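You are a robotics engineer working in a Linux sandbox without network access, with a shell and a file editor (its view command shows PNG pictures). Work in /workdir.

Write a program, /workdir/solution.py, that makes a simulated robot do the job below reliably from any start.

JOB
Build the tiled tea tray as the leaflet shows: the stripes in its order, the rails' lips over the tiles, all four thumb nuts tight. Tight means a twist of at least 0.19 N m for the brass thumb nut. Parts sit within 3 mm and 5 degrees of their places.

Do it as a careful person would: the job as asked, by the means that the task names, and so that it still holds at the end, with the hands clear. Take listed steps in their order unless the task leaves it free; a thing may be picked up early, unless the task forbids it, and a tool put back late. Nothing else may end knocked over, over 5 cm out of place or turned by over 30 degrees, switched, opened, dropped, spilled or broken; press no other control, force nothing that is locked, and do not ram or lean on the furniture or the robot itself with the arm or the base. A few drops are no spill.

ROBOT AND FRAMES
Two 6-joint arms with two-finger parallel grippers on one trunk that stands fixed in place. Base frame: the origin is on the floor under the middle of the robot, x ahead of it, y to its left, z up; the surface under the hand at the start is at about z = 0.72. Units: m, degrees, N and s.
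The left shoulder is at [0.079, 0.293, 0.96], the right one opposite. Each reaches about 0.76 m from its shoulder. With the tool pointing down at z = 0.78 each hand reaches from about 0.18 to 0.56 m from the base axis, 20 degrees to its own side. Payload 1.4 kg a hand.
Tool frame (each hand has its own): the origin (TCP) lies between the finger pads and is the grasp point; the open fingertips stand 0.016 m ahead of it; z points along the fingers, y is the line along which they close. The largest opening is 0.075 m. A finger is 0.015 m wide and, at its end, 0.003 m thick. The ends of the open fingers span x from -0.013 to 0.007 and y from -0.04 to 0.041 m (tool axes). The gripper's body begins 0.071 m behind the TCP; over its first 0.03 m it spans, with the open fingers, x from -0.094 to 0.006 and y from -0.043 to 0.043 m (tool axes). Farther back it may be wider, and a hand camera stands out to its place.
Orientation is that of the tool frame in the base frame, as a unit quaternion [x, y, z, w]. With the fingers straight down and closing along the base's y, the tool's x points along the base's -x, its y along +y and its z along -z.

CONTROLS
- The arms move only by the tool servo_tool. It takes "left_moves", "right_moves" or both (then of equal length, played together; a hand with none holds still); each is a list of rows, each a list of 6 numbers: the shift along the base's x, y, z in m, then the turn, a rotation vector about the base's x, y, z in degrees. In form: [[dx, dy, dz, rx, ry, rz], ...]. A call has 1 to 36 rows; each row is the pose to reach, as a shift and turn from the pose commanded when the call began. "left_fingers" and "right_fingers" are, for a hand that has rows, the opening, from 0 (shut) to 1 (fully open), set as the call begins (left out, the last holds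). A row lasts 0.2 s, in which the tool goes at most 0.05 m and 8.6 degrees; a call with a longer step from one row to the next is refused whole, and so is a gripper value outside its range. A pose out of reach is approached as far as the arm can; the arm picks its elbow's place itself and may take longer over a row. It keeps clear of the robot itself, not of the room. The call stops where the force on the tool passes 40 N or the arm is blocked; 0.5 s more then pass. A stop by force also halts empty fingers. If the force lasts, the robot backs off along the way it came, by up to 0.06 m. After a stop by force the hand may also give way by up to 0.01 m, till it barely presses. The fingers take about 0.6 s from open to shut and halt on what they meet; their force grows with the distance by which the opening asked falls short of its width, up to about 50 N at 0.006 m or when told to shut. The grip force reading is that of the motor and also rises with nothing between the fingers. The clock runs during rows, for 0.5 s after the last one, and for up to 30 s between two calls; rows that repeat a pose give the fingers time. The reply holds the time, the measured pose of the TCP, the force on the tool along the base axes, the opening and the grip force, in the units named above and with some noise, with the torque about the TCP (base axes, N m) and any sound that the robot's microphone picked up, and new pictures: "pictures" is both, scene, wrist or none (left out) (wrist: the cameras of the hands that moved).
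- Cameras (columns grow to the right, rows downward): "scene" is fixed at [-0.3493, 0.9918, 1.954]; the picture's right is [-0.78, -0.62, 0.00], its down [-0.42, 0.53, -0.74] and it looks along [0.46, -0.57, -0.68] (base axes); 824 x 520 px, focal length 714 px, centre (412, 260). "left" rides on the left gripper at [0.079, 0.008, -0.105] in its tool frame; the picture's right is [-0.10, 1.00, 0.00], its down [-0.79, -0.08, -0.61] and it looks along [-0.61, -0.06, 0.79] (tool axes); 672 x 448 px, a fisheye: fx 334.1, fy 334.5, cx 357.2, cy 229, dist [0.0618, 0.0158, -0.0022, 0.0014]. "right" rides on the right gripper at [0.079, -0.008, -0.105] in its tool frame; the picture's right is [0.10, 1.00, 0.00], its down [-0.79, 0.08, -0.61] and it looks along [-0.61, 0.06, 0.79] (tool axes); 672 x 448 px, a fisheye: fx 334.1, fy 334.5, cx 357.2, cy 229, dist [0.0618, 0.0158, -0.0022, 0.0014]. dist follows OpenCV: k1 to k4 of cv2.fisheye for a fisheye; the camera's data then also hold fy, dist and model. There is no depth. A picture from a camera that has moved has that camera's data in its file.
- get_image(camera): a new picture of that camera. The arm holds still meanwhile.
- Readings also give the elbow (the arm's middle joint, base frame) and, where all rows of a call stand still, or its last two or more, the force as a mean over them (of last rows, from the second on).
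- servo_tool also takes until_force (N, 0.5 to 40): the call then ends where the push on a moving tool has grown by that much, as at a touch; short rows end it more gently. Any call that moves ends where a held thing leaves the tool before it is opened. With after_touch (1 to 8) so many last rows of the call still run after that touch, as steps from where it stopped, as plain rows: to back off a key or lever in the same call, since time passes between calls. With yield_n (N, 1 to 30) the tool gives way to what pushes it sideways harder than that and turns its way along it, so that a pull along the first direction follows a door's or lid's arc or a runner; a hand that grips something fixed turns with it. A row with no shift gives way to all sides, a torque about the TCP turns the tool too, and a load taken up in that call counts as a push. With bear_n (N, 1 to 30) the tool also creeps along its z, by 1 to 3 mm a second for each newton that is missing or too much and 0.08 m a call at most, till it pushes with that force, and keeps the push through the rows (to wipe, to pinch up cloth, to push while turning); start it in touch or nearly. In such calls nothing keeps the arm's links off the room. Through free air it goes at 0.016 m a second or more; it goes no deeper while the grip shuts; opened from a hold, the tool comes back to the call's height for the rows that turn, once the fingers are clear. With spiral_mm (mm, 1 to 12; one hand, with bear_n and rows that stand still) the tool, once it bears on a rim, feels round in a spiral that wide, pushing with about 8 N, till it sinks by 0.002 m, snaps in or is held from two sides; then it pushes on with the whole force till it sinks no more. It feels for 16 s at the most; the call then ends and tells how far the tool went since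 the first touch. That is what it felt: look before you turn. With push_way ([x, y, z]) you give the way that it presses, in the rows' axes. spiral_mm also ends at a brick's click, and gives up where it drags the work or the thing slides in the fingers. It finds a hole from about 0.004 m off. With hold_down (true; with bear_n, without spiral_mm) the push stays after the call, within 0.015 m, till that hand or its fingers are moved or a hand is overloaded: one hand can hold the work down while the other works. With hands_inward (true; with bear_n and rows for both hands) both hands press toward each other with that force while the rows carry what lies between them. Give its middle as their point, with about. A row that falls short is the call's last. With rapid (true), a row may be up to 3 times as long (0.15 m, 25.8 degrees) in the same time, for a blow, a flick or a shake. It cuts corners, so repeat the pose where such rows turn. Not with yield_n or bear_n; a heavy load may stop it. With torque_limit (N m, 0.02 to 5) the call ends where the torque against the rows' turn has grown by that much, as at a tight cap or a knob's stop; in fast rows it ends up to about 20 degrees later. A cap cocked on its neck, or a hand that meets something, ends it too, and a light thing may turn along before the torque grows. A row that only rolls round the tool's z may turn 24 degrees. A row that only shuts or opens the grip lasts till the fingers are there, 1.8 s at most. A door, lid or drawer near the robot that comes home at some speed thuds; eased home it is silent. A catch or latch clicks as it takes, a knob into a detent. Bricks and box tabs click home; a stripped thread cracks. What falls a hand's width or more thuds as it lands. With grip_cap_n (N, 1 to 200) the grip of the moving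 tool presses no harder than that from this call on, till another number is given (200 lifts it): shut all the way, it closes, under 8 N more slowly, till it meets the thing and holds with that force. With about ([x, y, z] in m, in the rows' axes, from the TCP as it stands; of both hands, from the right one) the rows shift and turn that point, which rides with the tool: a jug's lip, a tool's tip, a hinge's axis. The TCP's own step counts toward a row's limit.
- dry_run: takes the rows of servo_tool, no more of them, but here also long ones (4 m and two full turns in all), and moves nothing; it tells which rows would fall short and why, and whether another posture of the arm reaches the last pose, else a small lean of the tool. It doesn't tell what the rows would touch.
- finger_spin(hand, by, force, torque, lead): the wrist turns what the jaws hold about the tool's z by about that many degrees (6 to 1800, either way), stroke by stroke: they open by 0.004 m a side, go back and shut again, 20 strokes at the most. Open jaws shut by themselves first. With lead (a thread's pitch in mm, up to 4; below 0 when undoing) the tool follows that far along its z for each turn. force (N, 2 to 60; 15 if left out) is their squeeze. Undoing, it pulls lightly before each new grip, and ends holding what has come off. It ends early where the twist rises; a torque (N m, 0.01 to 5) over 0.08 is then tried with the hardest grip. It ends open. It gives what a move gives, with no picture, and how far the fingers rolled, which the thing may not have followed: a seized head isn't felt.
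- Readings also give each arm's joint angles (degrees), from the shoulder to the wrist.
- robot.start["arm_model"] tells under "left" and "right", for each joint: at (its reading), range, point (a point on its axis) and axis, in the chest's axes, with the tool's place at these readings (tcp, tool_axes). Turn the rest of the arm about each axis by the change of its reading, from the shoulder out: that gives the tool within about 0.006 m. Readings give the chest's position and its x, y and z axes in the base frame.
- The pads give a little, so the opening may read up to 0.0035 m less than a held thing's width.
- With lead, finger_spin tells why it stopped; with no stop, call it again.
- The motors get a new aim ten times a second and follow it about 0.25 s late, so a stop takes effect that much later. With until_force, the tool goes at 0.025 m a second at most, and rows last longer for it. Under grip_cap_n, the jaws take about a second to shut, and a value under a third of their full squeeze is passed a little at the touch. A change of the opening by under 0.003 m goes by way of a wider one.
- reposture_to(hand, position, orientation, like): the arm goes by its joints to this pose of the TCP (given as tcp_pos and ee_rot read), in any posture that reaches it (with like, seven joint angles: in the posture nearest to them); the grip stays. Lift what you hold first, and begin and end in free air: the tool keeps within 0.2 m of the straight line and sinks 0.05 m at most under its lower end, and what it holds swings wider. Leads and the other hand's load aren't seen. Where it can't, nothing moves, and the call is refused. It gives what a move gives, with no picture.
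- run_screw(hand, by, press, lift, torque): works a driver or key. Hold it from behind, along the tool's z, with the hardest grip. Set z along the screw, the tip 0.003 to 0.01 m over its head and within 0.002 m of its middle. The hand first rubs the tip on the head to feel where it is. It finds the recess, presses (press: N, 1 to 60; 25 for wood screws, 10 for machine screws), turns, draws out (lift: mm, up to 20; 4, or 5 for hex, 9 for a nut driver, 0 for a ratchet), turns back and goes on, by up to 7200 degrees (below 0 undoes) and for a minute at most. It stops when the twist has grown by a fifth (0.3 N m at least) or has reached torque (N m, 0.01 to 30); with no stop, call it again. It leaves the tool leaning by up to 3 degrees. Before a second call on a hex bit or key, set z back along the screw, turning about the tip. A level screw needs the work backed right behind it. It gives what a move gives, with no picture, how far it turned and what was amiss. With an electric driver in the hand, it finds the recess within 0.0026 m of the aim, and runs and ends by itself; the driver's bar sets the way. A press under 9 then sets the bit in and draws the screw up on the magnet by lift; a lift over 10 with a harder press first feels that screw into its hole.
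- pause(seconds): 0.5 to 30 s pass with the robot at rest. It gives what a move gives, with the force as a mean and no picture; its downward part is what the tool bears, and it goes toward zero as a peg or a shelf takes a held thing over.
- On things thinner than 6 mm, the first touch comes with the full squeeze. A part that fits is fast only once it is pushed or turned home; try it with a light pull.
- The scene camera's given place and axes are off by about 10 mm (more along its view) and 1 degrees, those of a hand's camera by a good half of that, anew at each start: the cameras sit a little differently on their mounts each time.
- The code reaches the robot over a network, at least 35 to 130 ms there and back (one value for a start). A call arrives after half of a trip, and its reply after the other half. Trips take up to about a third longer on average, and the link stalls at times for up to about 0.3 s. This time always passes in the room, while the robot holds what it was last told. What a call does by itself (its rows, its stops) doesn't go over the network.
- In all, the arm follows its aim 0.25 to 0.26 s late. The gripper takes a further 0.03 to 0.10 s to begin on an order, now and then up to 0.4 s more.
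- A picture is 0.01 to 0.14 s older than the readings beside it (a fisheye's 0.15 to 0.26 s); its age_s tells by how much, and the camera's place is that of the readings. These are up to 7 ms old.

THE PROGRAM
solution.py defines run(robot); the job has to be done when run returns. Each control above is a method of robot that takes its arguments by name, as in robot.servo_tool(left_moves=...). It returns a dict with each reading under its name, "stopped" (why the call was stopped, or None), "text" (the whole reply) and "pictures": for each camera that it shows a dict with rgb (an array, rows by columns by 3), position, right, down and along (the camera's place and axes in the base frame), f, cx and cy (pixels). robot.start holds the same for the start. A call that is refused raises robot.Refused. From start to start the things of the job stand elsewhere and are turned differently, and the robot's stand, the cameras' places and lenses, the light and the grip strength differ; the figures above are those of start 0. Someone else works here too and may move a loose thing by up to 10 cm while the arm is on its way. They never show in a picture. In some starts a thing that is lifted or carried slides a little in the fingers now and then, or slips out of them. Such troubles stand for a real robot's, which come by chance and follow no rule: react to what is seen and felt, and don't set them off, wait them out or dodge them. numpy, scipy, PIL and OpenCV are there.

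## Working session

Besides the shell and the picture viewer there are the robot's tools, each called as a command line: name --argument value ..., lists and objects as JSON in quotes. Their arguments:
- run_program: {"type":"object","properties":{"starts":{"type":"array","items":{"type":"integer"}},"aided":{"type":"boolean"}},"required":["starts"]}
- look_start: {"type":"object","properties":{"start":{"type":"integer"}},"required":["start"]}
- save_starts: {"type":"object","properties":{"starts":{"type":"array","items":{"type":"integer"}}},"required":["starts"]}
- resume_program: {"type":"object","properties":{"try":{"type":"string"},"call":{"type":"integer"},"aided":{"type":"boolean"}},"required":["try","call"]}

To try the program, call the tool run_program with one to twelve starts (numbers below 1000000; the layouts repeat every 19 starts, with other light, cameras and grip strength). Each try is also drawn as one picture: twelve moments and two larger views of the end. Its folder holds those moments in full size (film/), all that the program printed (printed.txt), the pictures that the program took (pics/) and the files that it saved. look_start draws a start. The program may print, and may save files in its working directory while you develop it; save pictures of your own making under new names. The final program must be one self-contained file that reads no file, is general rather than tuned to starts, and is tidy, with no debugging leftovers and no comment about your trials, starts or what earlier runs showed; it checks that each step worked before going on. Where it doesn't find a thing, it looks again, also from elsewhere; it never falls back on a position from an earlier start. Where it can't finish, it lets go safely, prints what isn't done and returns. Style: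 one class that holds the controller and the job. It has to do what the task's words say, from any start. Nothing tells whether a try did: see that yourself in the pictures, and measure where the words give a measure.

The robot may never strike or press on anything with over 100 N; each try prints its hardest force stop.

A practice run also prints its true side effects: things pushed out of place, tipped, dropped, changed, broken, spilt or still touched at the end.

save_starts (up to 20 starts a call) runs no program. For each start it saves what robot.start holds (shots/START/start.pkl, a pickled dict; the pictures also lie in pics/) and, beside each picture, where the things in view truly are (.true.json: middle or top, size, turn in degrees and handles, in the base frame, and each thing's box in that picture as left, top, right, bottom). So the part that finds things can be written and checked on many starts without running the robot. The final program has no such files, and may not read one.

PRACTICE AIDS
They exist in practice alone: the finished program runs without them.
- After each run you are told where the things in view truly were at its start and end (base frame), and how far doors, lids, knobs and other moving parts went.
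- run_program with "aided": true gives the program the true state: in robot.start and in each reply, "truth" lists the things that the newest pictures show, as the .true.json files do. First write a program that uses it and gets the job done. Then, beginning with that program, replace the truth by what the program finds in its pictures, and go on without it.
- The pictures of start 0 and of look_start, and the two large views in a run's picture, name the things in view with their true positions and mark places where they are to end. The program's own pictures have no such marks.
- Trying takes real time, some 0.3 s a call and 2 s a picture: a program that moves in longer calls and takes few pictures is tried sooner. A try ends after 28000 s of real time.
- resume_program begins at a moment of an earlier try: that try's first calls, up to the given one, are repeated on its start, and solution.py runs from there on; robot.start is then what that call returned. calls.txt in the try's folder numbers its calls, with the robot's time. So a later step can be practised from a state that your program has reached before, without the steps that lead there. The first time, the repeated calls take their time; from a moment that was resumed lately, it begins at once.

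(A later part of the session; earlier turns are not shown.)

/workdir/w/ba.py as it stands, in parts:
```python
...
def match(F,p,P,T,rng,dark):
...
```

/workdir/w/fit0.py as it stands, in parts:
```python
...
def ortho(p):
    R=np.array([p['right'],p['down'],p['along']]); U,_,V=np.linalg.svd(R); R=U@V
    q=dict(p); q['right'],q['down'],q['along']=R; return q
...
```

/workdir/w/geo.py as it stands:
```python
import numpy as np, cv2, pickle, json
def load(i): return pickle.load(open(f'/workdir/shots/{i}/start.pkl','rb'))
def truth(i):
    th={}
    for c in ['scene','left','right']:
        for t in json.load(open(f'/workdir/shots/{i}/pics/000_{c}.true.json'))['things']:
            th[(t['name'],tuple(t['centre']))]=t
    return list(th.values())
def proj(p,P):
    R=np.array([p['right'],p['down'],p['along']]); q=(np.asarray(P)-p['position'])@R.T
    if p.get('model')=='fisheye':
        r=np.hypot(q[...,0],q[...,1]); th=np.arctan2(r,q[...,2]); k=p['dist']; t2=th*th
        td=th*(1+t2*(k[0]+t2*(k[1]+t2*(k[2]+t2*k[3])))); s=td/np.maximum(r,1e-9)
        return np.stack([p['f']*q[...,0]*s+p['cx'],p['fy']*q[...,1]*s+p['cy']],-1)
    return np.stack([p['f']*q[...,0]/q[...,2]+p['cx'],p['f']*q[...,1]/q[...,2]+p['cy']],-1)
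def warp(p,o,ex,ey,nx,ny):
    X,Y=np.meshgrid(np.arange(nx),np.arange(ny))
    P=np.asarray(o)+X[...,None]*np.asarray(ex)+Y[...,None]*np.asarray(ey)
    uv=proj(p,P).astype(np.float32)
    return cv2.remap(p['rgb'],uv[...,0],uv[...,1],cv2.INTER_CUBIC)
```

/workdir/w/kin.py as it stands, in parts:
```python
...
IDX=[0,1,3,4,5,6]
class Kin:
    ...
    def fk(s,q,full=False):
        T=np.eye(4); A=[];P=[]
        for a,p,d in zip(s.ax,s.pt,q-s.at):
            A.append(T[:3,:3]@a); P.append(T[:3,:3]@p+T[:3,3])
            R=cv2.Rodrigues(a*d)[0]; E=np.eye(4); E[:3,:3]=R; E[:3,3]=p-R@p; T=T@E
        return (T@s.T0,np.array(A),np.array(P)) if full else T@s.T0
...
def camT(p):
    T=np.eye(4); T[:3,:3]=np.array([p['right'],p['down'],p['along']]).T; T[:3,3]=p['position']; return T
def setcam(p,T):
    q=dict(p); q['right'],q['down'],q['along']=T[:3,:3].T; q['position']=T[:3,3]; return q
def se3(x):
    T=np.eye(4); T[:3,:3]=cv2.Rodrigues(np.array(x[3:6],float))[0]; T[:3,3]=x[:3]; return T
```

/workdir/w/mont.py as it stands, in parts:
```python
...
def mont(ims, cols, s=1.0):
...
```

```bash
cd /workdir; cat > w/cal2.py <<'E'
from kin import *
np.set_printoptions(suppress=True,precision=1,linewidth=170)
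V,out=pickle.load(open('w/V3.pkl','rb'))
def dif(A,B): return np.r_[(A[:3,3]-B[:3,3])/.001,cv2.Rodrigues(A[:3,:3]@B[:3,:3].T)[0].ravel()/.005]
def model(v,K,th,use):
    h=v['h']; q=np.radians(v['r'][h+'_joint angles'])[IDX]; C=camT(v['p']); tcp=np.array(v['r'][h+'_tcp_pos'])
    th=th*use
    C=K.fk(q+th[:6])@v['F0']@C
    a=q[0]*(1 if h=='right' else -1); Rz=cv2.Rodrigues(np.array([0,0,a]))[0]
    E=se3(np.r_[th[12:15]+Rz@th[18:21],th[15:18]+Rz@th[21:24]]); E[:3,3]+=tcp-E[:3,:3]@tcp
    Rt=Rot.from_quat(v['r'][h+'_ee_rot']).as_matrix()
    return E@C@se3(th[6:12])
sg=np.r_[[.04]*6,.02,.02,.02,[.06]*3,[.01]*3,[.05]*3,[.01]*3,[.05]*3]
for s,h in[(7,'right'),(13,'right'),(6,'left'),(6,'right')]:
    K=Kin(load(s)['arm_model'][h]); W=[v for v in V if v['s']==s and v['h']==h and 'T' in v and v['rms']<.45]
    for name,use in[('joint',[1]*12+[0]*12),('base',[0]*6+[1]*12+[0]*6),('plane',[0]*6+[1]*6+[0]*6+[1]*6),('all',[1]*24)]:
        use=np.array(use); th=np.zeros(24)
        for fs in(8,3,1): th=least_squares(lambda t:np.concatenate([dif(model(v,K,t,use),v['T']) for v in W]+[t/sg*.5]),th,loss='cauchy',f_scale=fs,x_scale=sg).x
        E=np.array([dif(v['T'],model(v,K,th,use)) for v in W])*[1,1,1,.286,.286,.286]
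        print(s,h,name,len(W),np.median(abs(E),0).round(2),'| j',np.degrees(th[:6]),'m',th[6:9]*1e3,np.degrees(th[9:12]),'b',th[12:15]*1e3,np.degrees(th[15:18]),'p',th[18:21]*1e3,np.degrees(th[21:24]))
        if name=='joint' and h=='right' and s!=6:
            for v,e in zip(W,E): print('     ',v['tag'].ljust(8),round(v['rms'],2),e,np.array(v['r'][h+'_joint angles'])[IDX])
E
time python3 w/cal2.py
```

```text
7 right joint 9 [0.8 1.3 0.8 0.1 0.4 0.2] | j [-0.7  3.3 -3.1  2.3 -0.1 -2.2] m [-13.5   4.1 -11.3] [-0.2  2.4 -2.5] b [0. 0. 0.] [0. 0. 0.] p [0. 0. 0.] [0. 0. 0.]
      right1   0.3 [-3.   3.8 -5.  -0.1 -1.1 -0.2] [23.1 42.2 84.1 54.  89.9 23.2]
      right4   0.28 [-4.7  7.9 -0.8 -1.  -0.9  0.2] [ 44.2  33.1  93.4  38.9 103.7  42.7]
      right6   0.38 [ 0.8  2.4  0.3 -0.3 -0.1 -0.4] [ 30.4  51.5  62.1  63.5  88.9 -19.4]
      right7   0.26 [ 1.9 -0.3  0.1 -0.1  0.2 -0.3] [ 35.8  47.9  70.8  59.   87.4 -48.8]
      right8   0.18 [-0.   2.6 -0.  -0.   0.8  0.2] [ 28.1  34.5  95.1  34.1  66.7 -53.5]
      right9   0.34 [-0.4  0.  -6.1  0.1 -0.4  0.3] [ 32.7  22.9 109.2  14.7  91.1   2.1]
      right10  0.27 [ 0.5 -1.3  0.9  0.1  0.3  0.1] [31.8 48.7 62.3 67.6 93.5 66.3]
      right11  0.23 [ 3.4  0.1  2.8 -0.   1.  -0.3] [ 33.6  47.   67.7  66.1  93.4 103.6]
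      right12  0.36 [-0.3 -0.1 -0.6  0.1 -0.   0.1] [30.2 46.8 51.8 77.9 91.9 30.4]
7 right base 9 [0.8 0.6 0.7 0.1 0.4 0.3] | j [0. 0. 0. 0. 0. 0.] m [-18.   -0.7  -5.9] [-0.2  3.8 -4.1] b [ 3.3 -4.3 -3.9] [-1.2  2.1 -0.6] p [0. 0. 0.] [0. 0. 0.]
7 right plane 9 [1.  0.6 0.3 0.1 0.5 0.3] | j [0. 0. 0. 0. 0. 0.] m [-17.2  -1.4  -5.1] [-0.2  3.4 -3.9] b [-0.  0.  0.] [-0. -0.  0.] p [ 0.1 -5.5 -2.9] [ 0.2  2.5 -0.2]
7 right all 9 [0.3 0.5 0.5 0.1 0.2 0.2] | j [-2.6 -2.5  0.9  2.2 -1.2 -2. ] m [-12.5   0.9  -7.6] [-0.1  1.9 -2.3] b [  9.7   4.3 -11. ] [-7.2 -1.5  1.2] p [ -1.6  12.1 -11. ] [ 6.  -0.7  1.2]
13 right joint 11 [0.5 1.1 0.9 0.1 0.3 0.1] | j [-0.2  1.1 -0.6  1.7  2.  -0.1] m [8.8 9.6 9.5] [-1.  -0.3 -0.5] b [0. 0. 0.] [0. 0. 0.] p [0. 0. 0.] [0. 0. 0.]
      right0   0.25 [ 0.   1.1  0.8  0.  -0.1 -0.1] [25.9 50.1 46.2 83.3 90.  25.6]
      right1   0.31 [ 0.2  0.3 -0.9  0.  -0.3 -0.1] [20.6 39.8 88.1 52.4 89.9 20.9]
      right2   0.27 [0.8 0.4 0.6 0.1 0.1 0.1] [34.  65.6 41.9 72.1 89.8 33.7]
      right3   0.17 [ 0.3 -0.3 -0.8 -0.   0.5  0.2] [ 43.3  62.6  47.3  59.3 100.1  42.2]
      right6   0.19 [-12.2   1.1  -0.3  -0.6  -3.3  -0.3] [ 27.8  51.2  62.8  64.7  89.3 -21.9]
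      right7   0.32 [ 0.3 -0.6 -2.9  0.1  0.1 -0.1] [ 33.2  46.2  74.1  58.9  88.7 -51.6]
      right8   0.11 [ 0.1 -2.6  1.5 -0.2 -1.1  0.2] [ 25.2  33.7  95.9  36.2  67.1 -56.5]
      right9   0.24 [ 0.7 -1.  -4.2 -0.1 -0.3 -0. ] [ 29.3  22.2 109.5  16.7  89.3  -0.9]
      right10  0.18 [-0.9  4.6  0.9  0.   0.3 -0. ] [28.3 46.6 66.4 65.7 91.8 63.1]
      right11  0.18 [-0.5 -1.6 -1.4 -0.2 -0.  -0.5] [ 30.1  44.3  73.1  62.9  91.7 100. ]
      right12  0.27 [-0.6  1.4  0.4  0.1 -0.   0.1] [27.  46.6 52.9 78.7 90.7 27.2]
13 right base 11 [0.5 1.3 1.  0.1 0.1 0.1] | j [0. 0. 0. 0. 0. 0.] m [ 7.6  8.  10.7] [-1.   0.2 -1.3] b [-1.9 -9.1 -3.6] [-2.7  1.  -1.1] p [0. 0. 0.] [0. 0. 0.]
13 right plane 11 [0.2 1.2 1.  0.  0.1 0.1] | j [0. 0. 0. 0. 0. 0.] m [ 8.1  9.1 10.1] [-1.1 -0.1 -0.8] b [0. 0. 0.] [0. 0. 0.] p [-6.4 -6.6 -4.8] [-1.9  2.3 -0.5]
13 right all 11 [0.3 0.4 0.5 0.1 0.1 0.1] | j [ 0.7  0.6 -0.1  3.2  0.6 -0. ] m [8.6 9.8 9.3] [-1.  -0.2 -0.7] b [ 7.4 -1.5 -1.5] [-1.9  0.2 -0.5] p [ 2.  -6.  -1.5] [ 0.2 -2.6 -0.5]
6 left joint 11 [0.9 0.4 1.4 0.1 0.2 0.1] | j [ 1.  -4.1  5.1 -5.  -0.   1.9] m [-6.9 -6.2 -0.3] [-0.5  2.4 -2.5] b [0. 0. 0.] [0. 0. 0.] p [0. 0. 0.] [0. 0. 0.]
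6 left base 11 [0.5 0.8 1.9 0.1 0.1 0.1] | j [0. 0. 0. 0. 0. 0.] m [-10.4   2.1  -8.3] [-0.5  3.6 -3.6] b [-5.7 -6.1 -8.4] [-2.6 -3.4 -0.6] p [0. 0. 0.] [0. 0. 0.]
6 left plane 11 [0.4 1.  1.9 0.  0.2 0.1] | j [0. 0. 0. 0. 0. 0.] m [-8.1  1.4 -7.7] [-0.5  2.7 -2.9] b [ 0. -0.  0.] [0. 0. 0.] p [-1.3 -8.5 -7.4] [-0.  -4.   0.4]
6 left all 11 [0.2 0.4 0.2 0.  0.1 0.1] | j [ 0.2  0.3 -0.2 -3.8 -0.8  1.4] m [-5.9 -1.3 -4.9] [-0.5  1.9 -2. ] b [-14.3   5.5  -0.4] [ 0.9 -0.1  0.3] p [-3.9 -0.2 -0.4] [ 0.  -0.7  0.3]
6 right joint 12 [0.5 1.  0.9 0.1 0.2 0.1] | j [ 0.6 -1.   1.9 -3.   0.7  0.4] m [-1.1 -6.  14.9] [-0.8 -0.7  0.7] b [0. 0. 0.] [0. 0. 0.] p [0. 0. 0.] [0. 0. 0.]
6 right base 12 [0.5 1.1 1.4 0.1 0.2 0.1] | j [0. 0. 0. 0. 0. 0.] m [-0.2 -4.1 13.5] [-0.7 -1.2  1.2] b [ 0.6  3.8 -4.7] [ 0.6 -2.2  0.9] p [0. 0. 0.] [0. 0. 0.]
6 right plane 12 [0.6 0.9 1.1 0.2 0.2 0.1] | j [0. 0. 0. 0. 0. 0.] m [-3.4 -6.1 15.9] [-0.6  0.3 -0.7] b [ 0.  0. -0.] [ 0. -0. -0.] p [ 3.   2.7 -1.4] [-0.7 -2.3 -1.5]
6 right all 12 [0.2 0.2 0.4 0.1 0.1 0.1] | j [-0.2  0.4 -0.9 -1.6 -0.  -0.4] m [-3.5 -1.   9.6] [-0.8  0.3 -0.6] b [-3.3  6.8 -5.3] [-1.2  1.2 -0.8] p [-9.4 -2.8 -5.3] [-0.5 -1.6 -0.8]
real	0m58.071s
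user	0m58.052s
sys	0m0.188s
```

```bash
cd /workdir
python3 - <<'E'
import sys; sys.path.insert(0,'/workdir/w')
from geo import *; from mont import mont
g=lambda a:(255*np.clip(a/160.,0,1)**.55).astype(np.uint8)[...,::-1]
ims=[]
for s,h in[(2,'left'),(4,'left'),(11,'right'),(3,'left'),(8,'left'),(16,'right')]:
    d=load(s); p=d['pictures']['scene']; t=np.array(d[h+'_tcp_pos']); ar=(t+[0,0,.07])-p['position']; ar/=np.linalg.norm(ar); rt=np.cross(ar,[0,0,1]); rt/=np.linalg.norm(rt); dn=np.cross(ar,rt)
    ims.append(g(warp(p,t+[0,0,.07]-rt*.15-dn*.12,rt*.0006,dn*.0006,500,380)))
cv2.imwrite('w/a.png',mont(ims,3))
L=pickle.load(open('runs/004_start7/log.pkl','rb'))
ims=[(255*np.clip(r['pictures']['right']['rgb'][150:,100:600]/110.,0,1)**.6).astype(np.uint8)[...,::-1] for r in L if r['tag'] in('right0','right1','right2')]
L=pickle.load(open('runs/004_start6/log.pkl','rb'))
ims+=[(255*np.clip(r['pictures']['right']['rgb'][150:,100:600]/110.,0,1)**.6).astype(np.uint8)[...,::-1] for r in L if r['tag'] in('n2','right1','right2')]
cv2.imwrite('w/b.png',mont(ims,3,1.05))
E
```

```text
(no output)
```

View /workdir/w/a.png

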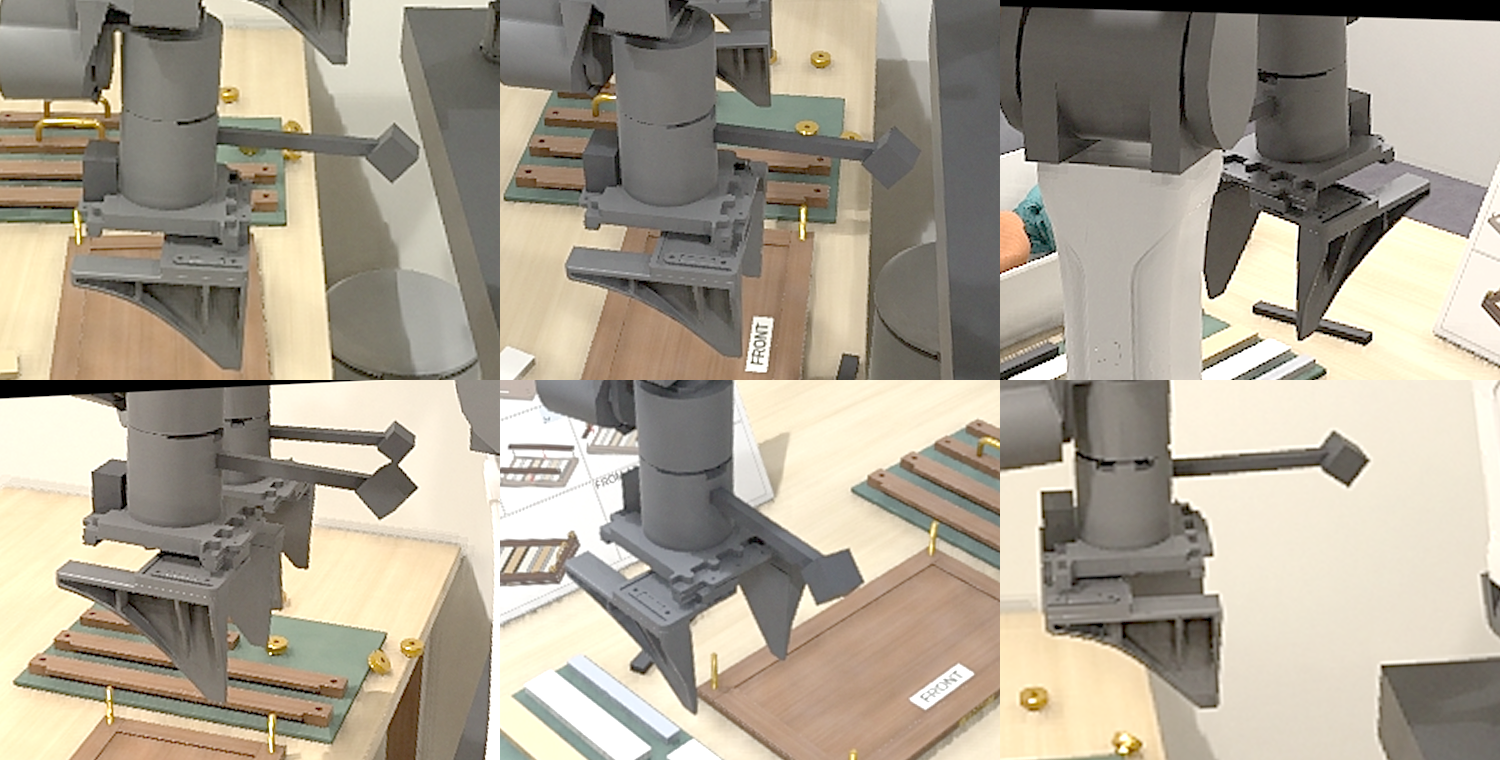

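View /workdir/w/b.png

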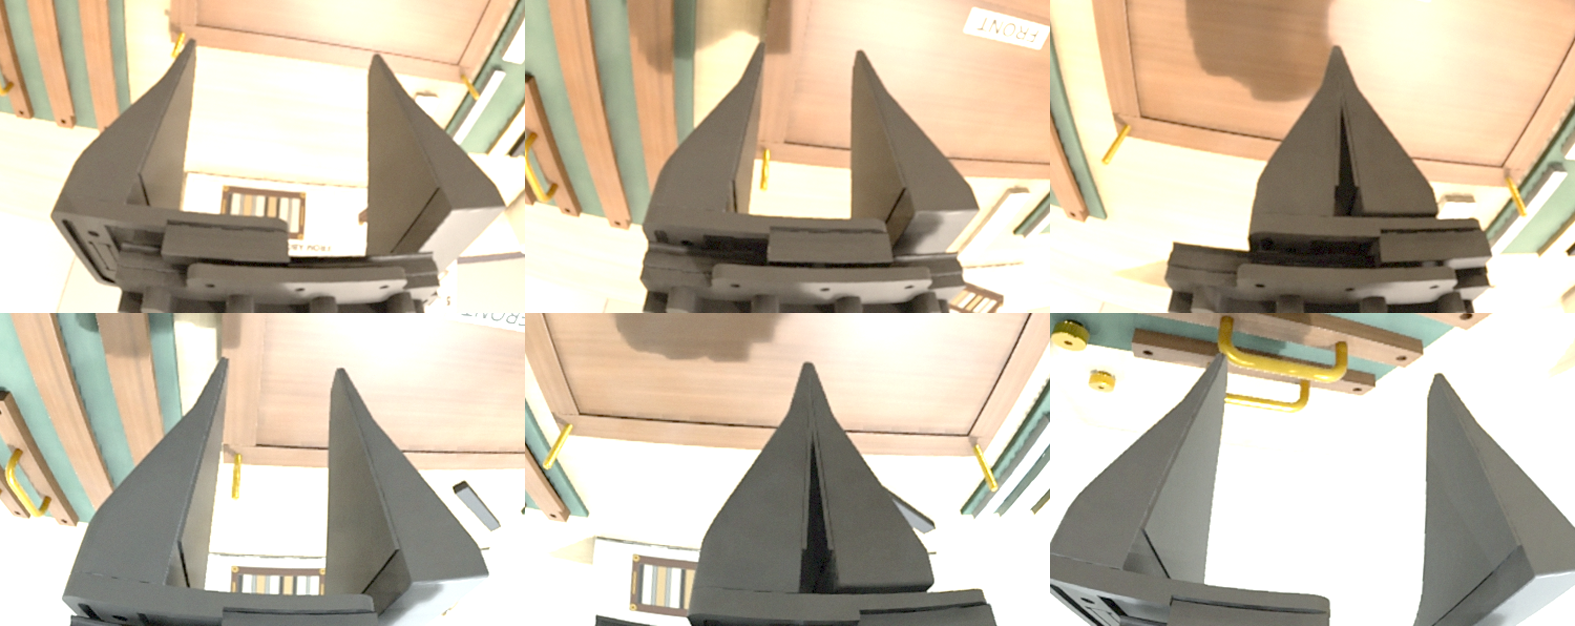

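```bash
cd /workdir; cat > w/fing.py <<'E'
from kin import *
np.set_printoptions(suppress=True,precision=2,linewidth=170)
# nominal mount from readings
M0={}
for h in('left','right'):
    Ms=[]
    for s in range(19):
        d=load(s); T=np.eye(4); T[:3,:3]=Rot.from_quat(d[h+'_ee_rot']).as_matrix(); T[:3,3]=d[h+'_tcp_pos']; Ms.append(np.linalg.inv(T)@camT(ortho(d['pictures'][h])))
    Ms=np.array(Ms); M=Ms.mean(0); U,_,V_=np.linalg.svd(M[:3,:3]); M[:3,:3]=U@V_; M0[h]=M
    print(h,M[:3,3]*1000,Ms[:,:3,3].std(0)*1000,M[:3,:3].round(4).tolist())
views=[]
for s in(0,6,7,13):
    L=pickle.load(open(f'runs/004_start{s}/log.pkl','rb'))
    for h in('left','right'):
        for k in range(3):
            R=[r for r in L if r['hand']==h and r['tag'][0]!='n' and int(r['tag'][len(h):])%3==k]
            im=np.mean([r['pictures'][h]['rgb'].astype(np.float32) for r in R],0)
            views.append(dict(s=s,h=h,gap=np.mean([r[h+'_finger_gap'] for r in R]),im=im,p=R[0]['pictures'][h]))
print([round(v['gap']*1000,1) for v in views])
ZS=np.array([.016,.012,.008,.004,0,-.005,-.01,-.02,-.03,-.04,-.05])
g0=np.r_[np.array([2,3,4,5,6.5,8,10,14,18,22,24])*1e-3,  # thickness
 np.array([-5,-8,-11,-14,-17,-21,-26,-35,-44,-53,-62])*1e-3, 0,0,0]
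def curves(g,gap,camy):
    P=[];T=[];nm=[]
    for s in(1,-1):
        z=np.linspace(.0145,-.048,40); t=np.interp(-z,-ZS,g[:11]); c=np.c_[.006+g[22]*(.016-z),s*(gap/2+t),z]; P.append(c); T.append(np.gradient(c,axis=0)); nm+=['out']*40
        if gap>.06:
            c=np.c_[np.interp(-z,-ZS,g[11:22]),s*(gap/2+g[23]+g[24]*(.016-z)),z]; P.append(c[:34]); T.append(np.gradient(c,axis=0)[:34]); nm+=['in']*34
            c=np.c_[np.linspace(.004,-.002,5),np.full(5,s*gap/2),np.full(5,.016)]; P.append(c); T.append(np.gradient(c,axis=0)); nm+=['foot']*5
        c=np.c_[np.full(4,.006),s*(gap/2+np.linspace(.0007,.0013,4)),np.full(4,.016)]; P.append(c); T.append(np.gradient(c,axis=0)); nm+=['tip']*4
    T=np.vstack(T); return np.vstack(P),T/np.linalg.norm(T,axis=1,keepdims=True),np.array(nm)
def cam(v,x): return setcam(v['p'],se3(np.r_[x[:3],0,0,0])@M0[v['h']]@se3(np.r_[0,0,0,x[3:]]))
X={}
for v in views:
    v['F']=cv2.GaussianBlur(v['im'],(0,0),.7)/40
    if v['gap']>.06:
        a=cv2.GaussianBlur(v['im'].sum(2),(0,0),1); m=(a<np.percentile(a[300:360,150:560],25)*1.7+10).astype(np.uint8); m[:140]=0
        m=cv2.morphologyEx(m,cv2.MORPH_OPEN,np.ones((3,3))); n,l=cv2.connectedComponents(m); m=l==np.bincount(l[m>0]).argmax()
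        tips=[]
        for a,b in((220,365),(365,520)):
            ys,xs=np.nonzero(m[:,a:b]); k=ys<=ys.min()+1; tips.append([xs[k].mean()+a,ys.min()])
        P=np.array([[.006,-.0385,.016],[.006,.0385,.016]]); sg=np.array([.01]*3+[.01]*3)
        X[v['s'],v['h']]=least_squares(lambda x:np.r_[(proj(cam(v,x),P)-tips).ravel(),x/sg],np.zeros(6),x_scale=sg).x
keys=list(X); g=g0.copy(); Z=np.zeros((448,672),np.float32)
for rng in(10,8,5,3,2,2):
    obs=[]
    for v in views:
        c=cam(v,X[v['s'],v['h']]); P,T,nm=curves(g,v['gap'],0); obs.append(match(v['F'],c,P,T,rng,Z))
    def res(a):
        gg=a[:25]; xs=dict(zip(keys,a[25:].reshape(-1,6)))
        return np.concatenate([((proj(cam(v,xs[v['s'],v['h']]),curves(gg,v['gap'],0)[0])-m)*n).sum(1)[ok] for v,(m,n,ok) in zip(views,obs)]+[(gg-g0)/np.r_[[.01]*22,.02,.001,.02]]+[x/np.r_[[.02]*3,[.01]*3] for x in xs.values()])
    a=least_squares(res,np.r_[g,np.ravel([X[k] for k in keys])],loss='cauchy',f_scale=rng/4,x_scale=.001,max_nfev=8); g=a.x[:25]; X=dict(zip(keys,a.x[25:].reshape(-1,6))); print(rng,np.median(abs(a.fun)))
print(g[:11]*1e3,g[11:22]*1e3,g[22:]*1e3)
for k,x in X.items(): print(k,x[:3]*1e3,np.degrees(x[3:]),'in cam axes',M0[k[1]][:3,:3].T@x[:3]*1e3)
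pickle.dump((M0,g,X),open('w/fing.pkl','wb'))
ims=[]
for v in views[6:9]+views[15:18]:
    im=(255*np.clip(v['im'][...,::-1]/160,0,1)**.6).astype(np.uint8); im=cv2.resize(im,None,fx=2,fy=2,interpolation=cv2.INTER_CUBIC)
    for u in proj(cam(v,X[v['s'],v['h']]),curves(g,v['gap'],0)[0]): cv2.circle(im,tuple(np.round((u*2+.5)*16).astype(int)),12,(0,0,255),-1,cv2.LINE_AA,4)
    ims.append(im[340:700,440:1000])
cv2.imwrite('w/a.png',mont(ims,3))
E
time python3 w/fing.py
```

```text
left [  79.22    7.84 -104.13] [0.68 0.74 0.21] [[-0.0977, -0.7871, -0.609], [0.9952, -0.077, -0.0601], [0.0005, -0.612, 0.7909]]
right [  79.13   -7.61 -104.33] [0.59 0.57 0.19] [[0.0975, -0.7872, -0.6089], [0.9952, 0.0773, 0.0593], [0.0004, -0.6118, 0.791]]
[np.float64(74.8), np.float64(37.9), np.float64(0.0), np.float64(75.0), np.float64(37.8), np.float64(0.2), np.float64(74.9), np.float64(37.8), np.float64(0.0), np.float64(74.9), np.float64(37.9), np.float64(0.0), np.float64(75.0), np.float64(37.8), np.float64(0.0), np.float64(74.8), np.float64(37.9), np.float64(0.0), np.float64(74.9), np.float64(37.9), np.float64(0.1), np.float64(74.9), np.float64(37.9), np.float64(0.0)]
10 1.0057854634228018
8 0.5325066242974951
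5 0.38938175038423045
3 0.275482492149112
2 0.21212647527155226
2 0.21053808903587237
[ 1.56  2.33  3.06  3.74  4.43  5.32  6.15 10.12 14.29 18.42 22.44] [  2.57  -6.5  -10.72 -15.66 -19.47 -24.03 -28.73 -38.03 -47.03 -56.22 -62.  ] [ 4.47 -1.68 61.45]
(0, 'left') [-8.08 -9.69  5.3 ] [ 0.03  0.15 -0.1 ] in cam axes [-8.85  3.86  9.7 ]
(0, 'right') [ 3.2  -2.92  3.95] [-0.08 -0.1   0.38] in cam axes [-2.59 -5.16  1.  ]
(6, 'left') [1.45 1.39 1.72] [-0.28  0.19  0.28] in cam axes [ 1.24 -2.3   0.39]
(6, 'right') [ 8.26 20.14 67.72] [  1.7  -15.89 -43.7 ] in cam axes [ 20.88 -46.37  49.74]
(7, 'left') [-0.66 -3.41 -7.05] [-0.17 -0.27  0.47] in cam axes [-3.34  5.09 -4.97]
(7, 'right') [-0.65 -5.6   0.22] [ 0.17 -0.18  0.43] in cam axes [-5.64 -0.06  0.24]
(13, 'left') [-4.86 -1.75  0.91] [ 0.29  0.12 -0.47] in cam axes [-1.27  3.4   3.79]
(13, 'right') [-11.7    5.6    7.75] [-0.5  -0.33 -0.65] in cam axes [ 4.44  4.9  13.59]
real	1m9.672s
user	1m12.228s
sys	0m0.665s
```

View /workdir/w/a.png

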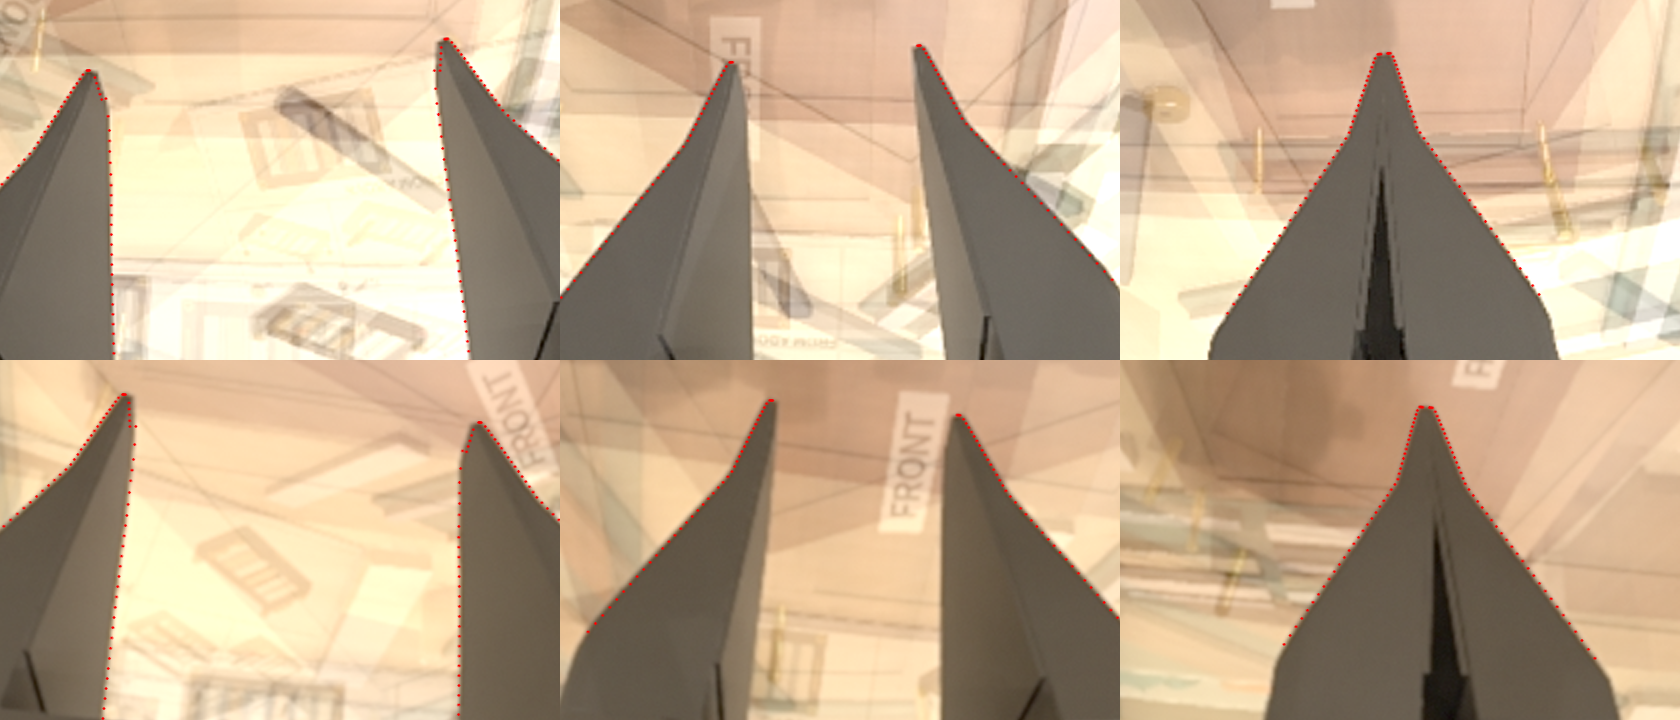

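```bash
cd /workdir; ls; ls w runs; cat solution.py
```

```text
pics
runs
shots
solution.py
start0
w
runs:
002_start7
003_start0
004_start0
004_start13
004_start6
004_start7

w:
V.pkl
V2.pkl
V3.pkl
a.png
b.png
ba.py
ba2.py
ba3.py
cal.py
cal2.py
fing.pkl
fing.py
fit0.py
geo.py
kin.py
layouts.txt
m0.png
m1.png
m2.png
mont.py
ov.py
import numpy as np, pickle, time, os
from scipy.spatial.transform import Rotation as Rot
DOWN=np.diag([-1.,1,-1])
def run(robot):
    t00=time.time(); print('wall',t00)
    log=[]
    cmd={h:(np.array(robot.start[h+'_tcp_pos']),Rot.from_quat(robot.start[h+'_ee_rot']).as_matrix()) for h in('left','right')}
    def move(h,p,R=DOWN,pic=None,f=None,hold=1,**k):
        p0,R0=cmd[h]; p=np.array(p,float); rv=Rot.from_matrix(R@R0.T).as_rotvec(degrees=True)
        n=int(max(np.linalg.norm(p-p0)/.048,np.linalg.norm(rv)/8.4))+1
        rows=[list(np.r_[(p-p0),rv]*min(1,(i+1)/n)) for i in range(n+hold)]
        a={h+'_moves':rows}
        if f is not None:a[h+'_fingers']=f
        t=time.time()
        if pic: a['pictures']='wrist'
        r=robot.servo_tool(**a,**k); cmd[h]=(p,R)
        t1=time.time()
        Rm=Rot.from_quat(r[h+'_ee_rot']).as_matrix()
        print(h,p.round(3),'t',r['t'],'err',np.round((np.array(r[h+'_tcp_pos'])-p)*1000,1),np.round(Rot.from_matrix(Rm@R.T).as_rotvec(degrees=True),2),r[h+'_force'],r['stopped'],round(t1-t,2))
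        if pic:
            r['tag']=pic; r['hand']=h; log.append(r)
        return r
    def Y(yaw,tilt=0): return Rot.from_euler('z',yaw,degrees=True).as_matrix()@Rot.from_euler('y',-tilt,degrees=True).as_matrix()@DOWN
    T=robot.start['truth']; T=T['things'] if isinstance(T,dict) else T
    b=np.array([t for t in T if 'board' in t['name']][0]['centre']); bx,by=b[:2]
    for h,s,o in(('right',-1,'left'),('left',1,'right')):
        move(o,[.3,-s*.42,.95])
        for k,(dx,dy,z,yaw,tilt) in enumerate([(-.02,.08,.92,0,0),(-.05,.14,.82,0,0),(-.02,0,.81,0,0),(-.02,-.07,.81,0,15),(-.09,.02,.84,0,20),(.0,.1,.84,0,-12),
              (.0,.1,.84,-s*50,0),(-.02,.08,.83,-s*85,0),(-.02,.08,.83,-s*85,25),(-.02,.08,.86,-s*30,30),(-.02,.05,.86,s*35,0),(-.02,.03,.85,s*70,0),(-.02,.08,.92,0,0)]):
            move(h,[bx+dx,by+s*dy,z],Y(yaw,tilt),pic=f'{h}{k}',f=[1,.5,0][k%3],hold=3)
        if h=='right':
            move(h,[bx-.06,by-.36,.82],Y(0,0),pic='n0',f=1)
            move(h,[bx-.06,by-.30,.79],Y(-80,20),pic='n1')
            move(h,[bx+.12,by-.27,.81],Y(-70,30),pic='n2')
            move(h,[bx+.0,by-.31,.79],Y(60,25),pic='n3')
            move(h,[bx-.06,by-.30,.88])
    pickle.dump(log,open('log.pkl','wb'))
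    print('wall',time.time(),time.time()-t00)
```

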